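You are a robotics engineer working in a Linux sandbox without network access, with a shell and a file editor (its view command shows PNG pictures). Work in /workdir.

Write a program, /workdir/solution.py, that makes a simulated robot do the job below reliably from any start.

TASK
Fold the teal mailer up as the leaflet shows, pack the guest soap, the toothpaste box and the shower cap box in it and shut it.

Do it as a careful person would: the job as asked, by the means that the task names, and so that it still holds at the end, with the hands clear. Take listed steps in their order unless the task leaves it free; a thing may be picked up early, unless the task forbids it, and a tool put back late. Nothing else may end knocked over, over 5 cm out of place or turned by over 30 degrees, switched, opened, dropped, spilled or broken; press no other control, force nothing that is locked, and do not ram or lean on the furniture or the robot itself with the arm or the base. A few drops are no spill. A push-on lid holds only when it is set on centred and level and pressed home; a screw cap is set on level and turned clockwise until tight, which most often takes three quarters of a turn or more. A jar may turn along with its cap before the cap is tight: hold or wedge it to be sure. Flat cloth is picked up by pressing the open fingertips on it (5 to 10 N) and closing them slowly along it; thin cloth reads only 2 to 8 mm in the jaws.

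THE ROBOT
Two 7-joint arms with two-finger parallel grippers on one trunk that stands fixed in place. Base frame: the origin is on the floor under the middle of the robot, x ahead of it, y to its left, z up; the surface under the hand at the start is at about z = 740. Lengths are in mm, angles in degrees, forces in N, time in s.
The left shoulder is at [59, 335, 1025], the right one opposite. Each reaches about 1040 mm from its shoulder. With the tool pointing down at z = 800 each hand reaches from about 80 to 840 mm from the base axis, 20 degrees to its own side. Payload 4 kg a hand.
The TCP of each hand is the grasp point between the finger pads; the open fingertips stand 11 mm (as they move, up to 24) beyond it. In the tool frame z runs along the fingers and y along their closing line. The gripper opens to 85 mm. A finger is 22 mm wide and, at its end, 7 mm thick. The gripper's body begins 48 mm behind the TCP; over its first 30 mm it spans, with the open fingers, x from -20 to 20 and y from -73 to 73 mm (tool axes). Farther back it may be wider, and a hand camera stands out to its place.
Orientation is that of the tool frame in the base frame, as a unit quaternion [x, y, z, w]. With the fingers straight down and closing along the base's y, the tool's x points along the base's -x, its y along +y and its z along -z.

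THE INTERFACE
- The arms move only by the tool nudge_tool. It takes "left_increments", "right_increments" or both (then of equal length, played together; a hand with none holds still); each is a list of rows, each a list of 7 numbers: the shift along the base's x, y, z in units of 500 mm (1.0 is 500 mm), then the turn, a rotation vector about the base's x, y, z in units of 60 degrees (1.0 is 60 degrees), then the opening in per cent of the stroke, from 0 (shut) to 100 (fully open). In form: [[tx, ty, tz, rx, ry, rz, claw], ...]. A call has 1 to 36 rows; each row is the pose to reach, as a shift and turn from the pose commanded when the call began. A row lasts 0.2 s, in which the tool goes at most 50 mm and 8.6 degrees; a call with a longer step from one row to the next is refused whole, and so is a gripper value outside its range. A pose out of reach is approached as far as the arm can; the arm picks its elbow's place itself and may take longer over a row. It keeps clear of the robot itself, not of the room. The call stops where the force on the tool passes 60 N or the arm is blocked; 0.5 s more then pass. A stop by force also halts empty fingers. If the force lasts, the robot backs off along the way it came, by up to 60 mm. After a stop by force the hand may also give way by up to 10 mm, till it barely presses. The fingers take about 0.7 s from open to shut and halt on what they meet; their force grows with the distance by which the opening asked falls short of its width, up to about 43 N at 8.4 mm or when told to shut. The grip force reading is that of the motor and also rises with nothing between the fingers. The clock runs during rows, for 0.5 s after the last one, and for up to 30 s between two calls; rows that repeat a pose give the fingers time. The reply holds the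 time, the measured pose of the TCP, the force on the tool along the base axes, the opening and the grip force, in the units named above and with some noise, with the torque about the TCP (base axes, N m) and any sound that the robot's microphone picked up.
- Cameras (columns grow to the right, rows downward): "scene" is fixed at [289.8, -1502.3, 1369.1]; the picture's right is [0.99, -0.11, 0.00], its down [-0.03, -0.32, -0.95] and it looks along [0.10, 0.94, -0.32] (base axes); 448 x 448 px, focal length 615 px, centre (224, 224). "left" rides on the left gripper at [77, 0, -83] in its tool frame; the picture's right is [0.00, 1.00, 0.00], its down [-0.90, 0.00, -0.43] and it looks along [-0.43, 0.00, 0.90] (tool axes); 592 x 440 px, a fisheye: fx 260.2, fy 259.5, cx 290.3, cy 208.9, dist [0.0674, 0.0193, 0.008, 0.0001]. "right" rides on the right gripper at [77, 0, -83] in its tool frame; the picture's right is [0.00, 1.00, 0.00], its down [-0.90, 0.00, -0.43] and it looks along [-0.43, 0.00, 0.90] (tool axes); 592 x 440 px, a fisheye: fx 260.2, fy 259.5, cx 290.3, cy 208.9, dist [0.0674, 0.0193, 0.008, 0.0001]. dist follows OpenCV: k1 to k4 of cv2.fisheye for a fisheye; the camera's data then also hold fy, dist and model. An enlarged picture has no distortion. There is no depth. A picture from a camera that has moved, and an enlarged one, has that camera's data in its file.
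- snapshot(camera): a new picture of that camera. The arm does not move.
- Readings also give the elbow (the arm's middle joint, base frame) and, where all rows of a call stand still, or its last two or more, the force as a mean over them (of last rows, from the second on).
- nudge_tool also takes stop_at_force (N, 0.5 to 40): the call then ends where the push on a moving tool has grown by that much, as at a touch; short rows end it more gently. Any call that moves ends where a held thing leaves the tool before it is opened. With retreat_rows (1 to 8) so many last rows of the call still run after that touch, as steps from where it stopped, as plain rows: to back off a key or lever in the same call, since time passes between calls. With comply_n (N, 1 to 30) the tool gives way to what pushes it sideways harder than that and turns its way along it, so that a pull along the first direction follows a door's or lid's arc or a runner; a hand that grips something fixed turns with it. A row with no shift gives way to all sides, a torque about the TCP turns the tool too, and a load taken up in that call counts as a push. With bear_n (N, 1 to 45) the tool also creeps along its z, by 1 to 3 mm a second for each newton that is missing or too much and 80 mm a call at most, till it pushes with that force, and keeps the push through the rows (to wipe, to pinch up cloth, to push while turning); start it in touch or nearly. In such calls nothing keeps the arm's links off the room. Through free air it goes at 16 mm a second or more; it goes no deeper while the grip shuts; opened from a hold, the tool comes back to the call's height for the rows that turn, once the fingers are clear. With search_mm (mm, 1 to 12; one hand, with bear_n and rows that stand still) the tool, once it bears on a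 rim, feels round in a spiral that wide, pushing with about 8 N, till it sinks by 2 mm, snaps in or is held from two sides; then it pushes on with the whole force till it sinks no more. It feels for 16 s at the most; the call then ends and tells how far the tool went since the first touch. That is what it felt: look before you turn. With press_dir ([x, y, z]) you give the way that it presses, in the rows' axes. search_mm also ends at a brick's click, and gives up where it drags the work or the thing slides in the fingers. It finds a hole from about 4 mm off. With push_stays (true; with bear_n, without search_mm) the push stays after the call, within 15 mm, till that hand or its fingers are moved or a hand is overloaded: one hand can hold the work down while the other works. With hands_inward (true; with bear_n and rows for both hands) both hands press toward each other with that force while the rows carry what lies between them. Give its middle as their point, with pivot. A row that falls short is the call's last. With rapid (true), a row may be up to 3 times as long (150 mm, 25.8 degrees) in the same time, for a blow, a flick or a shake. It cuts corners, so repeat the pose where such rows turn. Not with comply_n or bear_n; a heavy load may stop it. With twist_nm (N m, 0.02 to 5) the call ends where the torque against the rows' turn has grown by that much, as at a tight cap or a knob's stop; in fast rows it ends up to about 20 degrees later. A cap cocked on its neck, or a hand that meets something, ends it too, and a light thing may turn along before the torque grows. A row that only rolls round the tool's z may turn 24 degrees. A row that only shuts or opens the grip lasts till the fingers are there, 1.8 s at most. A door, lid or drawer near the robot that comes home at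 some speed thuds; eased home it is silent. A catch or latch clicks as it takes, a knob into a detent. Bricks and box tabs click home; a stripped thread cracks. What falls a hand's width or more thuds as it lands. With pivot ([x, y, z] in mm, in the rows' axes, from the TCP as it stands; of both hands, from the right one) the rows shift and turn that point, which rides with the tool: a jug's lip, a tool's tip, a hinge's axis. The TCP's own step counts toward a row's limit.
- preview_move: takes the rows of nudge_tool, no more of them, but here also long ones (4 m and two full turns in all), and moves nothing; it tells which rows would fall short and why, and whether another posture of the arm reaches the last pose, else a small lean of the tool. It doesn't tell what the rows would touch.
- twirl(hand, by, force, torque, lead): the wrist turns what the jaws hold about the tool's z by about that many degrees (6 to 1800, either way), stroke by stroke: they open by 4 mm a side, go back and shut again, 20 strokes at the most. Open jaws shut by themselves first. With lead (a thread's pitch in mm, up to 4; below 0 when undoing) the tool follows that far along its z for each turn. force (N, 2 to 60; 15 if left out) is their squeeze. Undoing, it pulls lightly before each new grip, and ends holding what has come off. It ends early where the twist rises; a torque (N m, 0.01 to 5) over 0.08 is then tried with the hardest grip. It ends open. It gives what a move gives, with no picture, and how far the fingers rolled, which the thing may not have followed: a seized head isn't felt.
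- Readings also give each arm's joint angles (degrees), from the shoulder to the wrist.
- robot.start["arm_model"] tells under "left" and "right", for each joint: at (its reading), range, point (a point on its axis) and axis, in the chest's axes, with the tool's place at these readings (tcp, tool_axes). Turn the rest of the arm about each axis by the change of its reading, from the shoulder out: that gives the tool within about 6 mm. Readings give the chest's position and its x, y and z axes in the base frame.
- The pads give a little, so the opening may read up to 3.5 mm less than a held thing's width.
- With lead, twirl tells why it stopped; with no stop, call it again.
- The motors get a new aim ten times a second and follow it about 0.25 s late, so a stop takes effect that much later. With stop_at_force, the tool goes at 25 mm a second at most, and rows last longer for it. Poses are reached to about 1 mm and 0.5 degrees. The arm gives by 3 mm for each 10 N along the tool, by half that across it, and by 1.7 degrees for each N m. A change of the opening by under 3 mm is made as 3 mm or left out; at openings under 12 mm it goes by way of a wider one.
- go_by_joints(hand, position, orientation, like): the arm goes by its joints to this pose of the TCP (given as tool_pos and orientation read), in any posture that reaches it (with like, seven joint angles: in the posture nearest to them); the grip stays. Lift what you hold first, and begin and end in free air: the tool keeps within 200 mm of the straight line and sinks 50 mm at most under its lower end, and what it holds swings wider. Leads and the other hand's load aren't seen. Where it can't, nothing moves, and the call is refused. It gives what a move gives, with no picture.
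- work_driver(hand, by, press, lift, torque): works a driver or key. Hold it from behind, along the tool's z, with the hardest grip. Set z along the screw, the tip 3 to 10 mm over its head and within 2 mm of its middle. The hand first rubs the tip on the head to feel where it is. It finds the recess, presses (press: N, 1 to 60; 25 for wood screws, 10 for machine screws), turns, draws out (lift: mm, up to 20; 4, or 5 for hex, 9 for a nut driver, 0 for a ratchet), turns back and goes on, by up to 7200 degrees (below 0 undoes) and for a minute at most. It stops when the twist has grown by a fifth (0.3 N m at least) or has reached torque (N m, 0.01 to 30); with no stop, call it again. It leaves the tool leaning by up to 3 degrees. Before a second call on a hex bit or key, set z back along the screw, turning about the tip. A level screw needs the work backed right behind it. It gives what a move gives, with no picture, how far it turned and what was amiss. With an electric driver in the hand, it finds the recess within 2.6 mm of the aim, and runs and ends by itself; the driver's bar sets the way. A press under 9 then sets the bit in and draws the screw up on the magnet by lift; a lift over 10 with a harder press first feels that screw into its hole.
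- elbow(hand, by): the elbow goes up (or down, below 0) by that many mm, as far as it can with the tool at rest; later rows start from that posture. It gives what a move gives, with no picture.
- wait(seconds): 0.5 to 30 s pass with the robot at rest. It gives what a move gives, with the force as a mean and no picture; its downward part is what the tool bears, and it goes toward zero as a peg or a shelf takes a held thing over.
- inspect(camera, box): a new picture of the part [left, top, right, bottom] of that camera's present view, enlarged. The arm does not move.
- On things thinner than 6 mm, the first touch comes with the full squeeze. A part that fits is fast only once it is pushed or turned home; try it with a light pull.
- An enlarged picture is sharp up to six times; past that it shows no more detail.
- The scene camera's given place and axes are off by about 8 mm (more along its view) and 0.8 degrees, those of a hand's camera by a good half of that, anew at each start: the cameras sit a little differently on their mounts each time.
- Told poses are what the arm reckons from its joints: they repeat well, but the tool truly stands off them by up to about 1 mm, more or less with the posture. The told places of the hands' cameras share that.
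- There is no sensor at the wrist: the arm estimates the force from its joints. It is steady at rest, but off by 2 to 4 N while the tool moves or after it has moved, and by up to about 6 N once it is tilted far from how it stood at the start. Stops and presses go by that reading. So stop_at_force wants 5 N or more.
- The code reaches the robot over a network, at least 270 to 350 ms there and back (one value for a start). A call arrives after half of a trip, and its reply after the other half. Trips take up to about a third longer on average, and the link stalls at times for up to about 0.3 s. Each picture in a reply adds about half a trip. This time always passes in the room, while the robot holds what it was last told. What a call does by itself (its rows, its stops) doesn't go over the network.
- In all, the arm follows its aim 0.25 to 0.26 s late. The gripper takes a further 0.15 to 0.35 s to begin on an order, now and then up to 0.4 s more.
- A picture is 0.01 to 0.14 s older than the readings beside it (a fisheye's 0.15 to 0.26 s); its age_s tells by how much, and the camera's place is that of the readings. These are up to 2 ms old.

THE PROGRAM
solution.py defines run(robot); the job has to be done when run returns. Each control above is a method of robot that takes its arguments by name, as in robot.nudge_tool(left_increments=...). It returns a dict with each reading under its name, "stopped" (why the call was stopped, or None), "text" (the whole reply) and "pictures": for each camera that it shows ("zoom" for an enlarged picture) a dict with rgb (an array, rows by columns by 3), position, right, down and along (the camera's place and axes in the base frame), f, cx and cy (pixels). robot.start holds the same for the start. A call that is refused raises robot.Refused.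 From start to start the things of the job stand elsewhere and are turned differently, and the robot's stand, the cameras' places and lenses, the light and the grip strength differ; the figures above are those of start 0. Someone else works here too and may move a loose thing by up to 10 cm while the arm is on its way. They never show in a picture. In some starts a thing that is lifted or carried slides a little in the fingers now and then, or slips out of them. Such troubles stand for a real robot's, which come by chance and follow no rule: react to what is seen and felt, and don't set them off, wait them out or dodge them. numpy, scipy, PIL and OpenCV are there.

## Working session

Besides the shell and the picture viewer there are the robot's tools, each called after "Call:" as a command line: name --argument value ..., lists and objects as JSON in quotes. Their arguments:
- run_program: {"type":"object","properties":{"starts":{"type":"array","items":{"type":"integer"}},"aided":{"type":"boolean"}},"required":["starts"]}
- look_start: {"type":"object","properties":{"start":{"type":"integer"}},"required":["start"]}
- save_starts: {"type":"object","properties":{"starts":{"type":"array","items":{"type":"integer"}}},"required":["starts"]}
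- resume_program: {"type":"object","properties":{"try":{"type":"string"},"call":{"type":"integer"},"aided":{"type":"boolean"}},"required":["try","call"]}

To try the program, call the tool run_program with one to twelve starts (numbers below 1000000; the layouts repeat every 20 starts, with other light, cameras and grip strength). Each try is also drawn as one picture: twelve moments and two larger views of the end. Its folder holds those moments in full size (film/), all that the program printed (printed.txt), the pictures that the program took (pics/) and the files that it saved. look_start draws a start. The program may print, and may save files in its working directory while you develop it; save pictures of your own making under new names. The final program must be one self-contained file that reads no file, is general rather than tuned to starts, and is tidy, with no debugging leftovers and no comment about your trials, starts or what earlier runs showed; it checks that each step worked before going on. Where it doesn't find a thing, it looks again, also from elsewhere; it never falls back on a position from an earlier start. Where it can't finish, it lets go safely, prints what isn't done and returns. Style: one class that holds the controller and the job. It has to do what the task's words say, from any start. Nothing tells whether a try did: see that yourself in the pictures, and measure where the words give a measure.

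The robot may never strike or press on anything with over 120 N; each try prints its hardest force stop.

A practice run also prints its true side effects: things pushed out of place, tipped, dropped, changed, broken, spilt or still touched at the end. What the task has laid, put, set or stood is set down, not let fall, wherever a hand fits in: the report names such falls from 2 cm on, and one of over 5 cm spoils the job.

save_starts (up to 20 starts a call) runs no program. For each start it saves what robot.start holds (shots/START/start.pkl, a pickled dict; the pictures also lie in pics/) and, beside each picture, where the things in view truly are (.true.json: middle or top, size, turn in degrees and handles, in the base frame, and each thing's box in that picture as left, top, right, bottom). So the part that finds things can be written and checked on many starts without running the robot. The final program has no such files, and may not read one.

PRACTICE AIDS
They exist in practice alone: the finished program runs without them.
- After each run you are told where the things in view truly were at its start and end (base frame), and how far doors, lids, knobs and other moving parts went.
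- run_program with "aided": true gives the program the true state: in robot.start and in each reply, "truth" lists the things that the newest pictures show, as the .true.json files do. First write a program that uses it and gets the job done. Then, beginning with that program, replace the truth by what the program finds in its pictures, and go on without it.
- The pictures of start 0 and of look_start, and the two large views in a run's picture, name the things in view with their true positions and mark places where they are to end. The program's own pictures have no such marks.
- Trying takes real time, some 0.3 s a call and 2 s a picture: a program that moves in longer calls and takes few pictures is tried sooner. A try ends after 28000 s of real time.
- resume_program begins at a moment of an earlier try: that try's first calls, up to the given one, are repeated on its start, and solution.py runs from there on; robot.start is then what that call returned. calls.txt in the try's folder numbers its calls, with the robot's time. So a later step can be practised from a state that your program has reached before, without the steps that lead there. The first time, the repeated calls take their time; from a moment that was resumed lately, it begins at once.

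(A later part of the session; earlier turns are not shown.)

Call:
run_program --starts '[1,2,3,4]' --aided true

```text
start 1: the program ran to its end; ended at 624 s after 197 calls; force stops 0; side effects: none; picture: runs/040_start1/film.png
truly, at the start (base frame, mm): teal mailer middle [621.0, 142.0, 741.0], turned 177.0 degrees; guest soap middle [457.0, 333.0, 749.0], turned -155.0 degrees; teal mailer inside top [621.0, 138.0, 743.0], turned 177.0 degrees; toothpaste box middle [567.0, -326.0, 749.0], turned 27.0 degrees; shower cap box middle [567.0, 348.0, 748.0], turned 41.0 degrees; teal mailer right lid wing middle [501.0, -22.0, 741.0], turned to 0.0 degrees (shut 90.0, open 0.0); teal mailer right front ear middle [507.0, 233.0, 741.0], turned to -0.0 degrees (shut 90.0, open 0.0); teal mailer front wall middle [626.0, 228.0, 741.0], turned to 0.0 degrees (shut 90.0, open 0.0); teal mailer right back ear middle [497.0, 64.0, 741.0], turned to 0.0 degrees (shut 90.0, open 0.0); teal mailer lid middle [611.0, -28.0, 741.0], turned to -0.0 degrees (shut 90.0, open 0.0); teal mailer tuck flap middle [607.0, -109.0, 741.0], turned to -0.0 degrees (shut 90.0, open 0.0); teal mailer right outer wall middle [491.0, 149.0, 741.0], turned to -0.0 degrees (shut 90.0, open 0.0); teal mailer right wall top middle [456.0, 151.0, 741.0], turned to 0.0 degrees (shut 90.0, open 0.0); teal mailer back wall middle [616.0, 56.0, 741.0], turned to -0.0 degrees (shut 90.0, open 0.0); teal mailer right inner wall middle [422.0, 153.0, 741.0], turned to 0.0 degrees (shut 90.0, open 0.0); teal mailer left front ear middle [744.0, 220.0, 741.0], turned to -0.0 degrees (shut 90.0, open 0.0)
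truly, at the end (base frame, mm): teal mailer right wall top middle [460.0, 69.0, 804.0], turned to 92.8 degrees (shut 90.0, open 0.0); teal mailer left wall top middle [479.0, -120.0, 804.0], turned to 92.0 degrees (shut 90.0, open 0.0); teal mailer right outer wall middle [460.0, 72.0, 773.0], turned to 89.6 degrees (shut 90.0, open 0.0); teal mailer right lid wing middle [460.0, 58.0, 779.0], turned to 97.6 degrees (shut 90.0, open 0.0); teal mailer right inner wall middle [460.0, 65.0, 773.0], turned to 86.5 degrees (shut 90.0, open 0.0); teal mailer left outer wall middle [479.0, -124.0, 773.0], turned to 89.6 degrees (shut 90.0, open 0.0); teal mailer left lid wing middle [476.0, -108.0, 779.0], turned to 100.7 degrees (shut 90.0, open 0.0); teal mailer left inner wall middle [478.0, -117.0, 773.0], turned to 87.4 degrees (shut 90.0, open 0.0); teal mailer lid middle [469.0, -26.0, 802.0], turned to 91.3 degrees (shut 90.0, open 0.0); teal mailer front wall middle [524.0, -20.0, 773.0], turned to 89.2 degrees (shut 90.0, open 0.0); teal mailer tuck flap middle [521.0, -21.0, 772.0], turned to 88.3 degrees (shut 90.0, open 0.0); teal mailer back wall middle [416.0, -31.0, 773.0], turned to 91.2 degrees (shut 90.0, open 0.0)
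truly, parts that move: teal mailer right lid wing turns from 90 (shut) to 0 (open) degrees: 0 at the start, 0 to 167.7 on the way, 97.6 at the end; teal mailer right front ear turns from 90 (shut) to 0 (open) degrees: -0 at the start, -22.4 to 161.7 on the way, 89.5 at the end; teal mailer front wall turns from 90 (shut) to 0 (open) degrees: 0 at the start, -3.8 to 144.6 on the way, 89.2 at the end; teal mailer right back ear turns from 90 (shut) to 0 (open) degrees: 0 at the start, -1 to 162.6 on the way, 89.5 at the end; teal mailer lid turns from 90 (shut) to 0 (open) degrees: -0 at the start, -1.1 to 91.3 on the way, 91.3 at the end; teal mailer tuck flap turns from 90 (shut) to 0 (open) degrees: -0 at the start, -0 to 132.2 on the way, 88.3 at the end; teal mailer right outer wall turns from 90 (shut) to 0 (open) degrees: -0 at the start, -0 to 90.4 on the way, 89.6 at the end; teal mailer right wall top turns from 90 (shut) to 0 (open) degrees: 0 at the start, 0 to 96.3 on the way, 92.8 at the end

start 2: the program ran to its end; ended at 670 s after 209 calls; force stops 0; side effects: none; picture: runs/040_start2/film.png
truly, at the start (base frame, mm): teal mailer middle [569.0, 85.0, 741.0], turned -50.0 degrees; guest soap middle [392.0, 355.0, 749.0], turned 16.0 degrees; teal mailer inside top [572.0, 88.0, 743.0], turned -50.0 degrees; toothpaste box middle [410.0, -252.0, 749.0], turned 97.0 degrees; shower cap box middle [579.0, 338.0, 748.0], turned -132.0 degrees; teal mailer front wall middle [503.0, 30.0, 741.0], turned to 0.0 degrees (shut 90.0, open 0.0); teal mailer left back ear middle [557.0, 231.0, 741.0], turned to 0.0 degrees (shut 90.0, open 0.0); teal mailer left lid wing middle [629.0, 280.0, 741.0], turned to 0.0 degrees (shut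 90.0, open 0.0); teal mailer right front ear middle [581.0, -60.0, 741.0], turned to -0.0 degrees (shut 90.0, open 0.0); teal mailer left inner wall middle [441.0, 238.0, 741.0], turned to 0.0 degrees (shut 90.0, open 0.0); teal mailer left wall top middle [463.0, 212.0, 741.0], turned to 0.0 degrees (shut 90.0, open 0.0); teal mailer left outer wall middle [485.0, 185.0, 741.0], turned to -0.0 degrees (shut 90.0, open 0.0); teal mailer left front ear middle [428.0, 122.0, 741.0], turned to -0.0 degrees (shut 90.0, open 0.0); teal mailer right outer wall middle [653.0, -14.0, 741.0], turned to -0.0 degrees (shut 90.0, open 0.0); teal mailer right wall top middle [675.0, -41.0, 741.0], turned to 0.0 degrees (shut 90.0, open 0.0); teal mailer lid middle [699.0, 195.0, 741.0], turned to -0.0 degrees (shut 90.0, open 0.0)
truly, at the end (base frame, mm): teal mailer left wall top middle [479.0, -126.0, 804.0], turned to 92.0 degrees (shut 90.0, open 0.0); teal mailer right wall top middle [474.0, 64.0, 804.0], turned to 91.9 degrees (shut 90.0, open 0.0); teal mailer left outer wall middle [479.0, -129.0, 773.0], turned to 89.6 degrees (shut 90.0, open 0.0); teal mailer right outer wall middle [474.0, 68.0, 773.0], turned to 89.6 degrees (shut 90.0, open 0.0); teal mailer left lid wing middle [478.0, -114.0, 779.0], turned to 98.5 degrees (shut 90.0, open 0.0); teal mailer right lid wing middle [474.0, 53.0, 779.0], turned to 99.0 degrees (shut 90.0, open 0.0); teal mailer left inner wall middle [479.0, -122.0, 773.0], turned to 87.3 degrees (shut 90.0, open 0.0); teal mailer right inner wall middle [474.0, 61.0, 773.0], turned to 87.4 degrees (shut 90.0, open 0.0); teal mailer lid middle [476.0, -31.0, 802.0], turned to 91.3 degrees (shut 90.0, open 0.0); teal mailer back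 wall middle [423.0, -32.0, 773.0], turned to 91.2 degrees (shut 90.0, open 0.0); teal mailer front wall middle [532.0, -29.0, 773.0], turned to 89.2 degrees (shut 90.0, open 0.0)
truly, parts that move: teal mailer front wall turns from 90 (shut) to 0 (open) degrees: 0 at the start, -3.8 to 146.3 on the way, 89.2 at the end; teal mailer left back ear turns from 90 (shut) to 0 (open) degrees: 0 at the start, -4.6 to 161.7 on the way, 89.5 at the end; teal mailer left lid wing turns from 90 (shut) to 0 (open) degrees: 0 at the start, 0 to 168.5 on the way, 98.5 at the end; teal mailer right front ear turns from 90 (shut) to 0 (open) degrees: -0 at the start, -27.4 to 161 on the way, 89.5 at the end; teal mailer left inner wall turns from 90 (shut) to 0 (open) degrees: 0 at the start, 0 to 102.5 on the way, 87.3 at the end; teal mailer left wall top turns from 90 (shut) to 0 (open) degrees: 0 at the start, -0.3 to 98.9 on the way, 92 at the end; teal mailer left outer wall turns from 90 (shut) to 0 (open) degrees: -0 at the start, -0 to 90.4 on the way, 89.6 at the end; teal mailer left front ear turns from 90 (shut) to 0 (open) degrees: -0 at the start, -27.4 to 159.3 on the way, 89.5 at the end

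start 3: the program ran to its end; ended at 623 s after 197 calls; force stops 0; side effects: none; picture: runs/040_start3/film.png
truly, at the start (base frame, mm): teal mailer middle [536.0, -81.0, 741.0], turned -73.0 degrees; guest soap middle [464.0, 202.0, 749.0], turned 101.0 degrees; teal mailer inside top [540.0, -79.0, 743.0], turned -73.0 degrees; toothpaste box middle [577.0, -384.0, 749.0], turned 179.0 degrees; shower cap box middle [650.0, 193.0, 748.0], turned -93.0 degrees; teal mailer right front ear middle [490.0, -219.0, 741.0], turned to -0.0 degrees (shut 90.0, open 0.0); teal mailer right outer wall middle [574.0, -205.0, 741.0], turned to -0.0 degrees (shut 90.0, open 0.0); teal mailer right wall top middle [584.0, -238.0, 741.0], turned to 0.0 degrees (shut 90.0, open 0.0); teal mailer right inner wall middle [594.0, -271.0, 741.0], turned to 0.0 degrees (shut 90.0, open 0.0); teal mailer front wall middle [454.0, -105.0, 741.0], turned to 0.0 degrees (shut 90.0, open 0.0); teal mailer right back ear middle [652.0, -170.0, 741.0], turned to 0.0 degrees (shut 90.0, open 0.0); teal mailer back wall middle [619.0, -55.0, 741.0], turned to -0.0 degrees (shut 90.0, open 0.0); teal mailer left inner wall middle [478.0, 110.0, 741.0], turned to 0.0 degrees (shut 90.0, open 0.0); teal mailer left front ear middle [421.0, 9.0, 741.0], turned to -0.0 degrees (shut 90.0, open 0.0); teal mailer left wall top middle [488.0, 77.0, 741.0], turned to 0.0 degrees (shut 90.0, open 0.0); teal mailer right lid wing middle [732.0, -136.0, 741.0], turned to 0.0 degrees (shut 90.0, open 0.0)
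truly, at the end (base frame, mm): teal mailer left wall top middle [479.0, -124.0, 805.0], turned to 89.6 degrees (shut 90.0, open 0.0); teal mailer right wall top middle [480.0, 66.0, 804.0], turned to 92.8 degrees (shut 90.0, open 0.0); teal mailer right outer wall middle [480.0, 70.0, 773.0], turned to 89.6 degrees (shut 90.0, open 0.0); teal mailer left outer wall middle [479.0, -127.0, 773.0], turned to 89.6 degrees (shut 90.0, open 0.0); teal mailer right lid wing middle [479.0, 55.0, 779.0], turned to 98.7 degrees (shut 90.0, open 0.0); teal mailer left lid wing middle [478.0, -112.0, 779.0], turned to 98.8 degrees (shut 90.0, open 0.0); teal mailer right inner wall middle [480.0, 63.0, 773.0], turned to 86.6 degrees (shut 90.0, open 0.0); teal mailer lid middle [479.0, -29.0, 802.0], turned to 91.3 degrees (shut 90.0, open 0.0); teal mailer back wall middle [426.0, -29.0, 773.0], turned to 91.2 degrees (shut 90.0, open 0.0); teal mailer front wall middle [535.0, -29.0, 773.0], turned to 89.2 degrees (shut 90.0, open 0.0)
truly, parts that move: teal mailer right front ear turns from 90 (shut) to 0 (open) degrees: -0 at the start, -25.9 to 161.5 on the way, 89.5 at the end; teal mailer right outer wall turns from 90 (shut) to 0 (open) degrees: -0 at the start, -0 to 90.5 on the way, 89.6 at the end; teal mailer right wall top turns from 90 (shut) to 0 (open) degrees: 0 at the start, 0 to 97.7 on the way, 92.8 at the end; teal mailer right inner wall turns from 90 (shut) to 0 (open) degrees: 0 at the start, 0 to 110.1 on the way, 86.6 at the end; teal mailer front wall turns from 90 (shut) to 0 (open) degrees: 0 at the start, -3.4 to 145.8 on the way, 89.2 at the end; teal mailer right back ear turns from 90 (shut) to 0 (open) degrees: 0 at the start, -1.1 to 162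 on the way, 89.5 at the end; teal mailer back wall turns from 90 (shut) to 0 (open) degrees: -0 at the start, -0.5 to 91.2 on the way, 91.2 at the end; teal mailer left inner wall turns from 90 (shut) to 0 (open) degrees: 0 at the start, 0 to 109.7 on the way, 89.7 at the end

start 4: the program ran to its end; ended at 648 s after 215 calls; force stops 0; side effects: none; picture: runs/040_start4/film.png
truly, at the start (base frame, mm): teal mailer middle [602.0, -185.0, 741.0], turned -83.0 degrees; guest soap middle [533.0, 344.0, 749.0], turned 64.0 degrees; teal mailer inside top [606.0, -185.0, 743.0], turned -83.0 degrees; toothpaste box middle [502.0, -446.0, 749.0], turned 69.0 degrees; shower cap box middle [413.0, 278.0, 748.0], turned 58.0 degrees; teal mailer right front ear middle [533.0, -314.0, 741.0], turned to -0.0 degrees (shut 90.0, open 0.0); teal mailer front wall middle [517.0, -196.0, 741.0], turned to 0.0 degrees (shut 90.0, open 0.0); teal mailer right outer wall middle [618.0, -315.0, 741.0], turned to -0.0 degrees (shut 90.0, open 0.0); teal mailer right wall top middle [622.0, -349.0, 741.0], turned to 0.0 degrees (shut 90.0, open 0.0); teal mailer right inner wall middle [626.0, -383.0, 741.0], turned to 0.0 degrees (shut 90.0, open 0.0); teal mailer left front ear middle [504.0, -77.0, 741.0], turned to -0.0 degrees (shut 90.0, open 0.0); teal mailer left inner wall middle [578.0, 12.0, 741.0], turned to 0.0 degrees (shut 90.0, open 0.0); teal mailer right back ear middle [701.0, -293.0, 741.0], turned to 0.0 degrees (shut 90.0, open 0.0); teal mailer back wall middle [688.0, -175.0, 741.0], turned to -0.0 degrees (shut 90.0, open 0.0); teal mailer left wall top middle [583.0, -22.0, 741.0], turned to 0.0 degrees (shut 90.0, open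 0.0); teal mailer left outer wall middle [587.0, -56.0, 741.0], turned to -0.0 degrees (shut 90.0, open 0.0)
truly, at the end (base frame, mm): teal mailer right wall top middle [470.0, 67.0, 804.0], turned to 90.7 degrees (shut 90.0, open 0.0); teal mailer left wall top middle [483.0, -123.0, 804.0], turned to 92.0 degrees (shut 90.0, open 0.0); teal mailer right outer wall middle [470.0, 70.0, 773.0], turned to 89.6 degrees (shut 90.0, open 0.0); teal mailer right lid wing middle [470.0, 55.0, 779.0], turned to 99.5 degrees (shut 90.0, open 0.0); teal mailer left outer wall middle [484.0, -127.0, 773.0], turned to 89.6 degrees (shut 90.0, open 0.0); teal mailer left lid wing middle [482.0, -111.0, 779.0], turned to 99.3 degrees (shut 90.0, open 0.0); teal mailer right inner wall middle [470.0, 63.0, 773.0], turned to 88.7 degrees (shut 90.0, open 0.0); teal mailer left inner wall middle [483.0, -119.0, 773.0], turned to 87.4 degrees (shut 90.0, open 0.0); teal mailer lid middle [476.0, -28.0, 802.0], turned to 91.3 degrees (shut 90.0, open 0.0); teal mailer back wall middle [423.0, -32.0, 773.0], turned to 91.2 degrees (shut 90.0, open 0.0); teal mailer front wall middle [532.0, -24.0, 773.0], turned to 89.2 degrees (shut 90.0, open 0.0)
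truly, parts that move: teal mailer right front ear turns from 90 (shut) to 0 (open) degrees: -0 at the start, -26.3 to 163.2 on the way, 89.5 at the end; teal mailer front wall turns from 90 (shut) to 0 (open) degrees: 0 at the start, -3.6 to 146 on the way, 89.2 at the end; teal mailer right outer wall turns from 90 (shut) to 0 (open) degrees: -0 at the start, -0 to 90.5 on the way, 89.6 at the end; teal mailer right wall top turns from 90 (shut) to 0 (open) degrees: 0 at the start, 0 to 98.4 on the way, 90.7 at the end; teal mailer right inner wall turns from 90 (shut) to 0 (open) degrees: 0 at the start, 0 to 109.9 on the way, 88.7 at the end; teal mailer left front ear turns from 90 (shut) to 0 (open) degrees: -0 at the start, -26.3 to 161.5 on the way, 89.5 at the end; teal mailer left inner wall turns from 90 (shut) to 0 (open) degrees: 0 at the start, 0 to 109.4 on the way, 87.4 at the end; teal mailer right back ear turns from 90 (shut) to 0 (open) degrees: 0 at the start, -1 to 162.8 on the way, 89.5 at the end
```

```bash
cd /workdir && dev/sm 040
```

```text
== runs/040_start1
18: !186 right (row 11: joint 6 at its end ; short by 15.0 mm and 0.0 degrees
18: The mailer is packed and shut.
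18: END #197 t=623 real=744 01:42:45
== runs/040_start2
18: The mailer is packed and shut.
18: END #209 t=668 real=816 01:43:56
== runs/040_start3
18: The mailer is packed and shut.
18: END #197 t=622 real=740 01:42:41
== runs/040_start4
1: make room for folding: the toothpaste box is not in the fingers
18: !205 right (row 12: joint 6 at its end ; short by 9.0 mm and 1.0 degrees)
18: The mailer is packed and shut.
18: END #215 t=647 real=755 01:42:56
```

```bash
cd /workdir; cp -r src /workdir/dev/src_040
```

```text
(no output)
```

Call:
run_program --starts '[0,5,7,8]' --aided true

```text
start 0: the program ran to its end; ended at 640 s after 209 calls; force stops 0; side effects: none; picture: runs/041_start0/film.png
truly, at the start (base frame, mm): teal mailer middle [357.0, 11.0, 741.0], turned -97.0 degrees; guest soap middle [484.0, 287.0, 749.0], turned 43.0 degrees; teal mailer inside top [361.0, 11.0, 743.0], turned -97.0 degrees; toothpaste box middle [420.0, -298.0, 749.0], turned -6.0 degrees; shower cap box middle [569.0, 226.0, 748.0], turned 84.0 degrees; teal mailer left inner wall middle [382.0, 209.0, 741.0], turned to 0.0 degrees (shut 90.0, open 0.0); teal mailer right back ear middle [425.0, -117.0, 741.0], turned to 0.0 degrees (shut 90.0, open 0.0); teal mailer left back ear middle [456.0, 119.0, 741.0], turned to 0.0 degrees (shut 90.0, open 0.0); teal mailer left wall top middle [378.0, 175.0, 741.0], turned to 0.0 degrees (shut 90.0, open 0.0); teal mailer right lid wing middle [512.0, -120.0, 741.0], turned to 0.0 degrees (shut 90.0, open 0.0); teal mailer right wall top middle [336.0, -152.0, 741.0], turned to 0.0 degrees (shut 90.0, open 0.0); teal mailer left lid wing middle [540.0, 99.0, 741.0], turned to 0.0 degrees (shut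 90.0, open 0.0); teal mailer right outer wall middle [340.0, -118.0, 741.0], turned to -0.0 degrees (shut 90.0, open 0.0); teal mailer right inner wall middle [331.0, -186.0, 741.0], turned to 0.0 degrees (shut 90.0, open 0.0); teal mailer left outer wall middle [373.0, 140.0, 741.0], turned to -0.0 degrees (shut 90.0, open 0.0); teal mailer back wall middle [442.0, 0.0, 741.0], turned to -0.0 degrees (shut 90.0, open 0.0)
truly, at the end (base frame, mm): teal mailer right wall top middle [472.0, 66.0, 804.0], turned to 92.9 degrees (shut 90.0, open 0.0); teal mailer left wall top middle [479.0, -124.0, 804.0], turned to 91.9 degrees (shut 90.0, open 0.0); teal mailer right outer wall middle [471.0, 70.0, 773.0], turned to 89.6 degrees (shut 90.0, open 0.0); teal mailer left outer wall middle [479.0, -127.0, 773.0], turned to 89.6 degrees (shut 90.0, open 0.0); teal mailer right lid wing middle [471.0, 54.0, 779.0], turned to 99.2 degrees (shut 90.0, open 0.0); teal mailer left lid wing middle [477.0, -112.0, 779.0], turned to 99.2 degrees (shut 90.0, open 0.0); teal mailer right inner wall middle [472.0, 63.0, 773.0], turned to 86.5 degrees (shut 90.0, open 0.0); teal mailer left inner wall middle [479.0, -120.0, 773.0], turned to 87.4 degrees (shut 90.0, open 0.0); teal mailer lid middle [475.0, -29.0, 802.0], turned to 91.3 degrees (shut 90.0, open 0.0); teal mailer back wall middle [421.0, -31.0, 773.0], turned to 91.2 degrees (shut 90.0, open 0.0); teal mailer front wall middle [530.0, -27.0, 773.0], turned to 89.2 degrees (shut 90.0, open 0.0)
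truly, parts that move: teal mailer left inner wall turns from 90 (shut) to 0 (open) degrees: 0 at the start, 0 to 110.4 on the way, 87.4 at the end; teal mailer right back ear turns from 90 (shut) to 0 (open) degrees: 0 at the start, -1.1 to 164 on the way, 89.5 at the end; teal mailer left back ear turns from 90 (shut) to 0 (open) degrees: 0 at the start, -4.1 to 165 on the way, 89.5 at the end; teal mailer left wall top turns from 90 (shut) to 0 (open) degrees: 0 at the start, -0.3 to 98.5 on the way, 91.9 at the end; teal mailer right lid wing turns from 90 (shut) to 0 (open) degrees: 0 at the start, -0.6 to 169.1 on the way, 99.2 at the end; teal mailer right wall top turns from 90 (shut) to 0 (open) degrees: 0 at the start, 0 to 98.2 on the way, 92.9 at the end; teal mailer left lid wing turns from 90 (shut) to 0 (open) degrees: 0 at the start, 0 to 168.5 on the way, 99.2 at the end; teal mailer right outer wall turns from 90 (shut) to 0 (open) degrees: -0 at the start, -0 to 90.5 on the way, 89.6 at the end

start 5: the program ran to its end; ended at 694 s after 218 calls; force stops 0; side effects: none; picture: runs/041_start5/film.png
truly, at the start (base frame, mm): teal mailer middle [524.0, -99.0, 741.0], turned -153.0 degrees; guest soap middle [552.0, 402.0, 749.0], turned 128.0 degrees; teal mailer inside top [526.0, -103.0, 743.0], turned -153.0 degrees; toothpaste box middle [397.0, -320.0, 749.0], turned 81.0 degrees; shower cap box middle [427.0, 61.0, 748.0], turned 92.0 degrees; teal mailer right back ear middle [457.0, -229.0, 741.0], turned to 0.0 degrees (shut 90.0, open 0.0); teal mailer right lid wing middle [504.0, -301.0, 741.0], turned to 0.0 degrees (shut 90.0, open 0.0); teal mailer back wall middle [564.0, -176.0, 741.0], turned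 to -0.0 degrees (shut 90.0, open 0.0); teal mailer right outer wall middle [409.0, -158.0, 741.0], turned to -0.0 degrees (shut 90.0, open 0.0); teal mailer lid middle [602.0, -251.0, 741.0], turned to -0.0 degrees (shut 90.0, open 0.0); teal mailer right wall top middle [378.0, -174.0, 741.0], turned to -0.0 degrees (shut 90.0, open 0.0); teal mailer right inner wall middle [347.0, -190.0, 741.0], turned to 0.0 degrees (shut 90.0, open 0.0); teal mailer tuck flap middle [638.0, -323.0, 741.0], turned to -0.0 degrees (shut 90.0, open 0.0); teal mailer front wall middle [485.0, -23.0, 741.0], turned to 0.0 degrees (shut 90.0, open 0.0); teal mailer right front ear middle [380.0, -78.0, 741.0], turned to -0.0 degrees (shut 90.0, open 0.0); teal mailer left front ear middle [592.0, 30.0, 741.0], turned to -0.0 degrees (shut 90.0, open 0.0)
truly, at the end (base frame, mm): teal mailer right wall top middle [468.0, 67.0, 804.0], turned to 92.1 degrees (shut 90.0, open 0.0); teal mailer left wall top middle [465.0, -123.0, 804.0], turned to 91.7 degrees (shut 90.0, open 0.0); teal mailer right outer wall middle [468.0, 70.0, 773.0], turned to 89.6 degrees (shut 90.0, open 0.0); teal mailer right lid wing middle [466.0, 55.0, 779.0], turned to 99.8 degrees (shut 90.0, open 0.0); teal mailer right inner wall middle [467.0, 63.0, 773.0], turned to 87.3 degrees (shut 90.0, open 0.0); teal mailer left outer wall middle [465.0, -127.0, 773.0], turned to 89.6 degrees (shut 90.0, open 0.0); teal mailer left lid wing middle [464.0, -112.0, 779.0], turned to 98.4 degrees (shut 90.0, open 0.0); teal mailer left inner wall middle [465.0, -120.0, 773.0], turned to 87.7 degrees (shut 90.0, open 0.0); teal mailer lid middle [466.0, -28.0, 802.0], turned to 91.3 degrees (shut 90.0, open 0.0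); teal mailer back wall middle [412.0, -28.0, 773.0], turned to 91.2 degrees (shut 90.0, open 0.0); teal mailer front wall middle [521.0, -29.0, 773.0], turned to 89.2 degrees (shut 90.0, open 0.0)
truly, parts that move: teal mailer right back ear turns from 90 (shut) to 0 (open) degrees: 0 at the start, -1.1 to 163.7 on the way, 89.5 at the end; teal mailer right lid wing turns from 90 (shut) to 0 (open) degrees: 0 at the start, 0 to 170.1 on the way, 99.8 at the end; teal mailer back wall turns from 90 (shut) to 0 (open) degrees: -0 at the start, -0.6 to 91.2 on the way, 91.2 at the end; teal mailer right outer wall turns from 90 (shut) to 0 (open) degrees: -0 at the start, -0 to 90.5 on the way, 89.6 at the end; teal mailer lid turns from 90 (shut) to 0 (open) degrees: -0 at the start, -0 to 91.3 on the way, 91.3 at the end; teal mailer right wall top turns from 90 (shut) to 0 (open) degrees: -0 at the start, -0 to 98.6 on the way, 92.1 at the end; teal mailer right inner wall turns from 90 (shut) to 0 (open) degrees: 0 at the start, 0 to 108.9 on the way, 87.3 at the end; teal mailer tuck flap turns from 90 (shut) to 0 (open) degrees: -0 at the start, -0 to 132.5 on the way, 88.3 at the end

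start 7: the program ran to its end; ended at 540 s after 183 calls; force stops 0; side effects: guest box right inner is still touched; gb paste was dropped, not set down; picture: runs/041_start7/film.png
truly, at the start (base frame, mm): teal mailer middle [504.0, 117.0, 741.0], turned -138.0 degrees; guest soap middle [411.0, 361.0, 749.0], turned 101.0 degrees; teal mailer inside top [506.0, 114.0, 743.0], turned -138.0 degrees; toothpaste box middle [472.0, -327.0, 749.0], turned -165.0 degrees; shower cap box middle [541.0, 372.0, 748.0], turned 41.0 degrees; teal mailer right lid wing middle [535.0, -84.0, 741.0], turned to 0.0 degrees (shut 90.0, open 0.0); teal mailer right back ear middle [471.0, -25.0, 741.0], turned to 0.0 degrees (shut 90.0, open 0.0); teal mailer lid middle [617.0, -10.0, 741.0], turned to -0.0 degrees (shut 90.0, open 0.0); teal mailer tuck flap middle [671.0, -71.0, 741.0], turned to -0.0 degrees (shut 90.0, open 0.0); teal mailer back wall middle [561.0, 53.0, 741.0], turned to -0.0 degrees (shut 90.0, open 0.0); teal mailer right outer wall middle [407.0, 30.0, 741.0], turned to -0.0 degrees (shut 90.0, open 0.0); teal mailer right wall top middle [381.0, 7.0, 741.0], turned to 0.0 degrees (shut 90.0, open 0.0); teal mailer right inner wall middle [355.0, -16.0, 741.0], turned to 0.0 degrees (shut 90.0, open 0.0); teal mailer left front ear middle [536.0, 259.0, 741.0], turned to -0.0 degrees (shut 90.0, open 0.0); teal mailer left lid wing middle [700.0, 63.0, 741.0], turned to 0.0 degrees (shut 90.0, open 0.0); teal mailer left back ear middle [649.0, 133.0, 741.0], turned to 0.0 degrees (shut 90.0, open 0.0)
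truly, at the end (base frame, mm): teal mailer middle [569.0, -186.0, 1011.0], turned 42.0 degrees; guest soap middle [546.0, -206.0, 948.0], turned 96.0 degrees; toothpaste box middle [464.0, -159.0, 749.0], turned 178.0 degrees; shower cap box middle [541.0, 372.0, 748.0], turned 41.0 degrees; teal mailer front wall middle [545.0, -242.0, 1026.0], turned to 89.5 degrees (shut 90.0, open 0.0); teal mailer lid middle [451.0, -141.0, 1027.0], turned to 1.9 degrees (shut 90.0, open 0.0); teal mailer left wall top middle [489.0, -207.0, 933.0], turned to 94.0 degrees (shut 90.0, open 0.0); teal mailer left inner wall middle [520.0, -205.0, 929.0], turned to 86.3 degrees (shut 90.0, open 0.0); teal mailer left outer wall middle [519.0, -206.0, 923.0], turned to 89.6 degrees (shut 90.0, open 0.0); teal mailer back wall middle [533.0, -135.0, 1009.0], turned to 89.5 degrees (shut 90.0, open 0.0); teal mailer right wall top middle [527.0, -173.0, 1116.0], turned to 92.0 degrees (shut 90.0, open 0.0); teal mailer right inner wall middle [557.0, -172.0, 1106.0], turned to 87.3 degrees (shut 90.0, open 0.0); teal mailer left lid wing middle [429.0, -161.0, 921.0], turned to 0.2 degrees (shut 90.0, open 0.0); teal mailer tuck flap middle [373.0, -149.0, 1045.0], turned to 0.7 degrees (shut 90.0, open 0.0); teal mailer right outer wall middle [558.0, -171.0, 1113.0], turned to 89.6 degrees (shut 90.0, open 0.0); teal mailer right lid wing middle [473.0, -121.0, 1133.0], turned to -0.1 degrees (shut 90.0, open 0.0)
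truly, parts that move: teal mailer right lid wing turns from 90 (shut) to 0 (open) degrees: 0 at the start, -0.2 to 0 on the way, -0.1 at the end; teal mailer right back ear turns from 90 (shut) to 0 (open) degrees: 0 at the start, -1.1 to 165 on the way, 89.5 at the end; teal mailer lid turns from 90 (shut) to 0 (open) degrees: -0 at the start, -0 to 14.1 on the way, 1.9 at the end; teal mailer tuck flap turns from 90 (shut) to 0 (open) degrees: -0 at the start, -0 to 7.3 on the way, 0.7 at the end; teal mailer back wall turns from 90 (shut) to 0 (open) degrees: -0 at the start, -0.6 to 89.5 on the way, 89.5 at the end; teal mailer right outer wall turns from 90 (shut) to 0 (open) degrees: -0 at the start, -0 to 90.4 on the way, 89.6 at the end; teal mailer right wall top turns from 90 (shut) to 0 (open) degrees: 0 at the start, 0 to 98.5 on the way, 92 at the end; teal mailer right inner wall turns from 90 (shut) to 0 (open) degrees: 0 at the start, 0 to 109.9 on the way, 87.3 at the end

start 8: the program ran to its end; ended at 698 s after 220 calls; force stops 0; side effects: none; picture: runs/041_start8/film.png
truly, at the start (base frame, mm): teal mailer middle [399.0, 40.0, 741.0], turned -177.0 degrees; guest soap middle [372.0, 240.0, 749.0], turned 37.0 degrees; teal mailer inside top [399.0, 36.0, 743.0], turned -177.0 degrees; toothpaste box middle [470.0, -333.0, 749.0], turned -125.0 degrees; shower cap box middle [620.0, 253.0, 748.0], turned -17.0 degrees; teal mailer left front ear middle [514.0, 130.0, 741.0], turned to -0.0 degrees (shut 90.0, open 0.0); teal mailer front wall middle [395.0, 126.0, 741.0], turned to 0.0 degrees (shut 90.0, open 0.0); teal mailer tuck flap middle [410.0, -211.0, 741.0], turned to -0.0 degrees (shut 90.0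, open 0.0); teal mailer left outer wall middle [529.0, 46.0, 741.0], turned to -0.0 degrees (shut 90.0, open 0.0); teal mailer left wall top middle [564.0, 48.0, 741.0], turned to 0.0 degrees (shut 90.0, open 0.0); teal mailer left inner wall middle [598.0, 49.0, 741.0], turned to 0.0 degrees (shut 90.0, open 0.0); teal mailer left lid wing middle [517.0, -125.0, 741.0], turned to 0.0 degrees (shut 90.0, open 0.0); teal mailer lid middle [407.0, -130.0, 741.0], turned to -0.0 degrees (shut 90.0, open 0.0); teal mailer right front ear middle [276.0, 119.0, 741.0], turned to -0.0 degrees (shut 90.0, open 0.0); teal mailer left back ear middle [522.0, -39.0, 741.0], turned to 0.0 degrees (shut 90.0, open 0.0); teal mailer back wall middle [403.0, -46.0, 741.0], turned to -0.0 degrees (shut 90.0, open 0.0)
truly, at the end (base frame, mm): teal mailer right wall top middle [464.0, 66.0, 804.0], turned to 91.7 degrees (shut 90.0, open 0.0); teal mailer left wall top middle [470.0, -124.0, 804.0], turned to 91.8 degrees (shut 90.0, open 0.0); teal mailer right outer wall middle [464.0, 69.0, 773.0], turned to 89.6 degrees (shut 90.0, open 0.0); teal mailer left outer wall middle [470.0, -128.0, 773.0], turned to 89.6 degrees (shut 90.0, open 0.0); teal mailer right lid wing middle [463.0, 54.0, 779.0], turned to 99.1 degrees (shut 90.0, open 0.0); teal mailer left lid wing middle [469.0, -112.0, 779.0], turned to 99.1 degrees (shut 90.0, open 0.0); teal mailer right inner wall middle [464.0, 62.0, 773.0], turned to 87.6 degrees (shut 90.0, open 0.0); teal mailer left inner wall middle [470.0, -120.0, 773.0], turned to 87.5 degrees (shut 90.0, open 0.0); teal mailer lid middle [467.0, -29.0, 802.0], turned to 91.3 degrees (shut 90.0, open 0.0); teal mailer back wall middle [413.0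, -31.0, 773.0], turned to 91.2 degrees (shut 90.0, open 0.0); teal mailer front wall middle [522.0, -27.0, 773.0], turned to 89.2 degrees (shut 90.0, open 0.0); mailer leaflet middle [810.0, -108.0, 873.0], turned -94.0 degrees
truly, parts that move: teal mailer left front ear turns from 90 (shut) to 0 (open) degrees: -0 at the start, -27.9 to 159.2 on the way, 89.5 at the end; teal mailer front wall turns from 90 (shut) to 0 (open) degrees: 0 at the start, -3.6 to 146.9 on the way, 89.2 at the end; teal mailer tuck flap turns from 90 (shut) to 0 (open) degrees: -0 at the start, -0 to 133.9 on the way, 88.3 at the end; teal mailer left outer wall turns from 90 (shut) to 0 (open) degrees: -0 at the start, -0 to 90.4 on the way, 89.6 at the end; teal mailer left wall top turns from 90 (shut) to 0 (open) degrees: 0 at the start, -0.3 to 99 on the way, 91.8 at the end; teal mailer left inner wall turns from 90 (shut) to 0 (open) degrees: 0 at the start, 0 to 109.7 on the way, 87.5 at the end; teal mailer left lid wing turns from 90 (shut) to 0 (open) degrees: 0 at the start, 0 to 168.4 on the way, 99.1 at the end; teal mailer lid turns from 90 (shut) to 0 (open) degrees: -0 at the start, -0.9 to 91.3 on the way, 91.3 at the end
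```

```bash
cd /workdir && dev/sm 041
```

```text
== runs/041_start0
18: The mailer is packed and shut.
18: END #209 t=638 real=687 02:02:49
== runs/041_start5
14: pack the shower cap box: stopped in row 3 (left hand): the held thing left the tool; the commanded pose is now the measured on
18: The mailer is packed and shut.
18: END #218 t=692 real=747 02:03:49
== runs/041_start7
13: pack the toothpaste box: stopped in row 7 (right hand): the held thing left the tool; the commanded pose is now the measured o
13: Not yet done: pack the toothpaste box.
13: pack the toothpaste box: stopped in row 11 (right hand): the held thing left the tool; the commanded pose is now the measured 
13: look #175 FAILED (41,324,115) mis0.602 err(-139.1,-234.0,-10.6) tilt75 t-=94/90
13: look #178 FAILED (119,426,122) mis0.714 err(-9.5,-55.2,-73.4) tilt78 back=90/85 lid=2/-16 fe+=90/126 fe-=90/79 be-=90/46 o-=90
13: look #182 FAILED (-6,267,148) mis0.732 err(-294.4,-294.2,71.2) tilt79 lid=2/-8 flap=1/-7 t+=92/2 i+=87/-3 be-=90/-11 o-=90/22 
13: pack the toothpaste box: the mailer does not look as expected
13: Not done: pack the toothpaste box, pack the shower cap box, fold the tuck flap, fold the first lid wing, fold the other lid wi
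== runs/041_start8
18: The mailer is packed and shut.
18: END #220 t=697 real=752 02:03:54
```

```bash
cd /workdir && wc -l src/*.py && dev/lg 7 13 13 | head -120
```

```text
  144 src/a_head.py
  173 src/b_motion.py
  270 src/c_sight.py
  615 src/d_job.py
 1202 total
== runs/041_start7 02:04
STEP 13 pack the toothpaste box #140 t=451 real=499
 item #142 toothpaste (408,559,89) err(-1.5,-2.0,-0.8) z0/0
 item #144 toothpaste (408,560,89) err(-1.0,-1.5,-0.8) z0/0
 picked #145 R(378,-88,25) F(1,0,-4) w26 g11
 look #147 (32,466,180) err(2.0,-0.9,0.1)
 look #152 (31,467,180) mis0.017 err(0.8,-0.1,0.4)
 item #154 toothpaste (146,486,90) err(-3.5,-3.0,-1.0) z0/0
 item #156 toothpaste (150,488,91) err(0.0,-1.0,-0.2) z0/0
 picked #157 R(120,-20,25) F(0,-1,-4) w35 g31 tilt2
 look #159 (156,461,180) err(33.1,-10.6,-0.2) tilt2
 !162 stopped in row 17 (right hand): the force on the tool changed by as much as was asked; the commanded pose now lies on the row's line, as far along as 
 set #162 R(-56,7,11) F(-2,0,1) w35 g30 tilt22
 !163 heard: thud
 item #164 toothpaste (145,464,96) err(-1.2,-0.1,0.3) z0/3
 look #167 (17,476,161) mis0.018 err(-0.1,-1.1,0.6)
Not yet done: pack the toothpaste box.
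 item #169 toothpaste (146,460,96) err(0.2,-4.0,0.3) z0/0
 item #171 toothpaste (146,463,96) err(0.0,-1.0,-0.3) z0/0
 look #175 FAILED (41,324,115) mis0.602 err(-139.1,-234.0,-10.6) tilt75 t-=94/90
 look #178 FAILED (119,426,122) mis0.714 err(-9.5,-55.2,-73.4) tilt78 back=90/85 lid=2/-16 fe+=90/126 fe-=90/79 be-=90/46 o-=90/138 w-=0/23
 look #182 FAILED (-6,267,148) mis0.732 err(-294.4,-294.2,71.2) tilt79 lid=2/-8 flap=1/-7 t+=92/2 i+=87/-3 be-=90/-11 o-=90/22 t-=94/-4 i-=86/10 w-=0/8
Trouble while trying to pack the toothpaste box: the mailer does not look as expected
Not done: pack the toothpaste box, pack the shower cap box, fold the tuck flap, fold the first lid wing, fold the other lid wing, shut the lid
END #183 t=539 real=589 02:01:11
```

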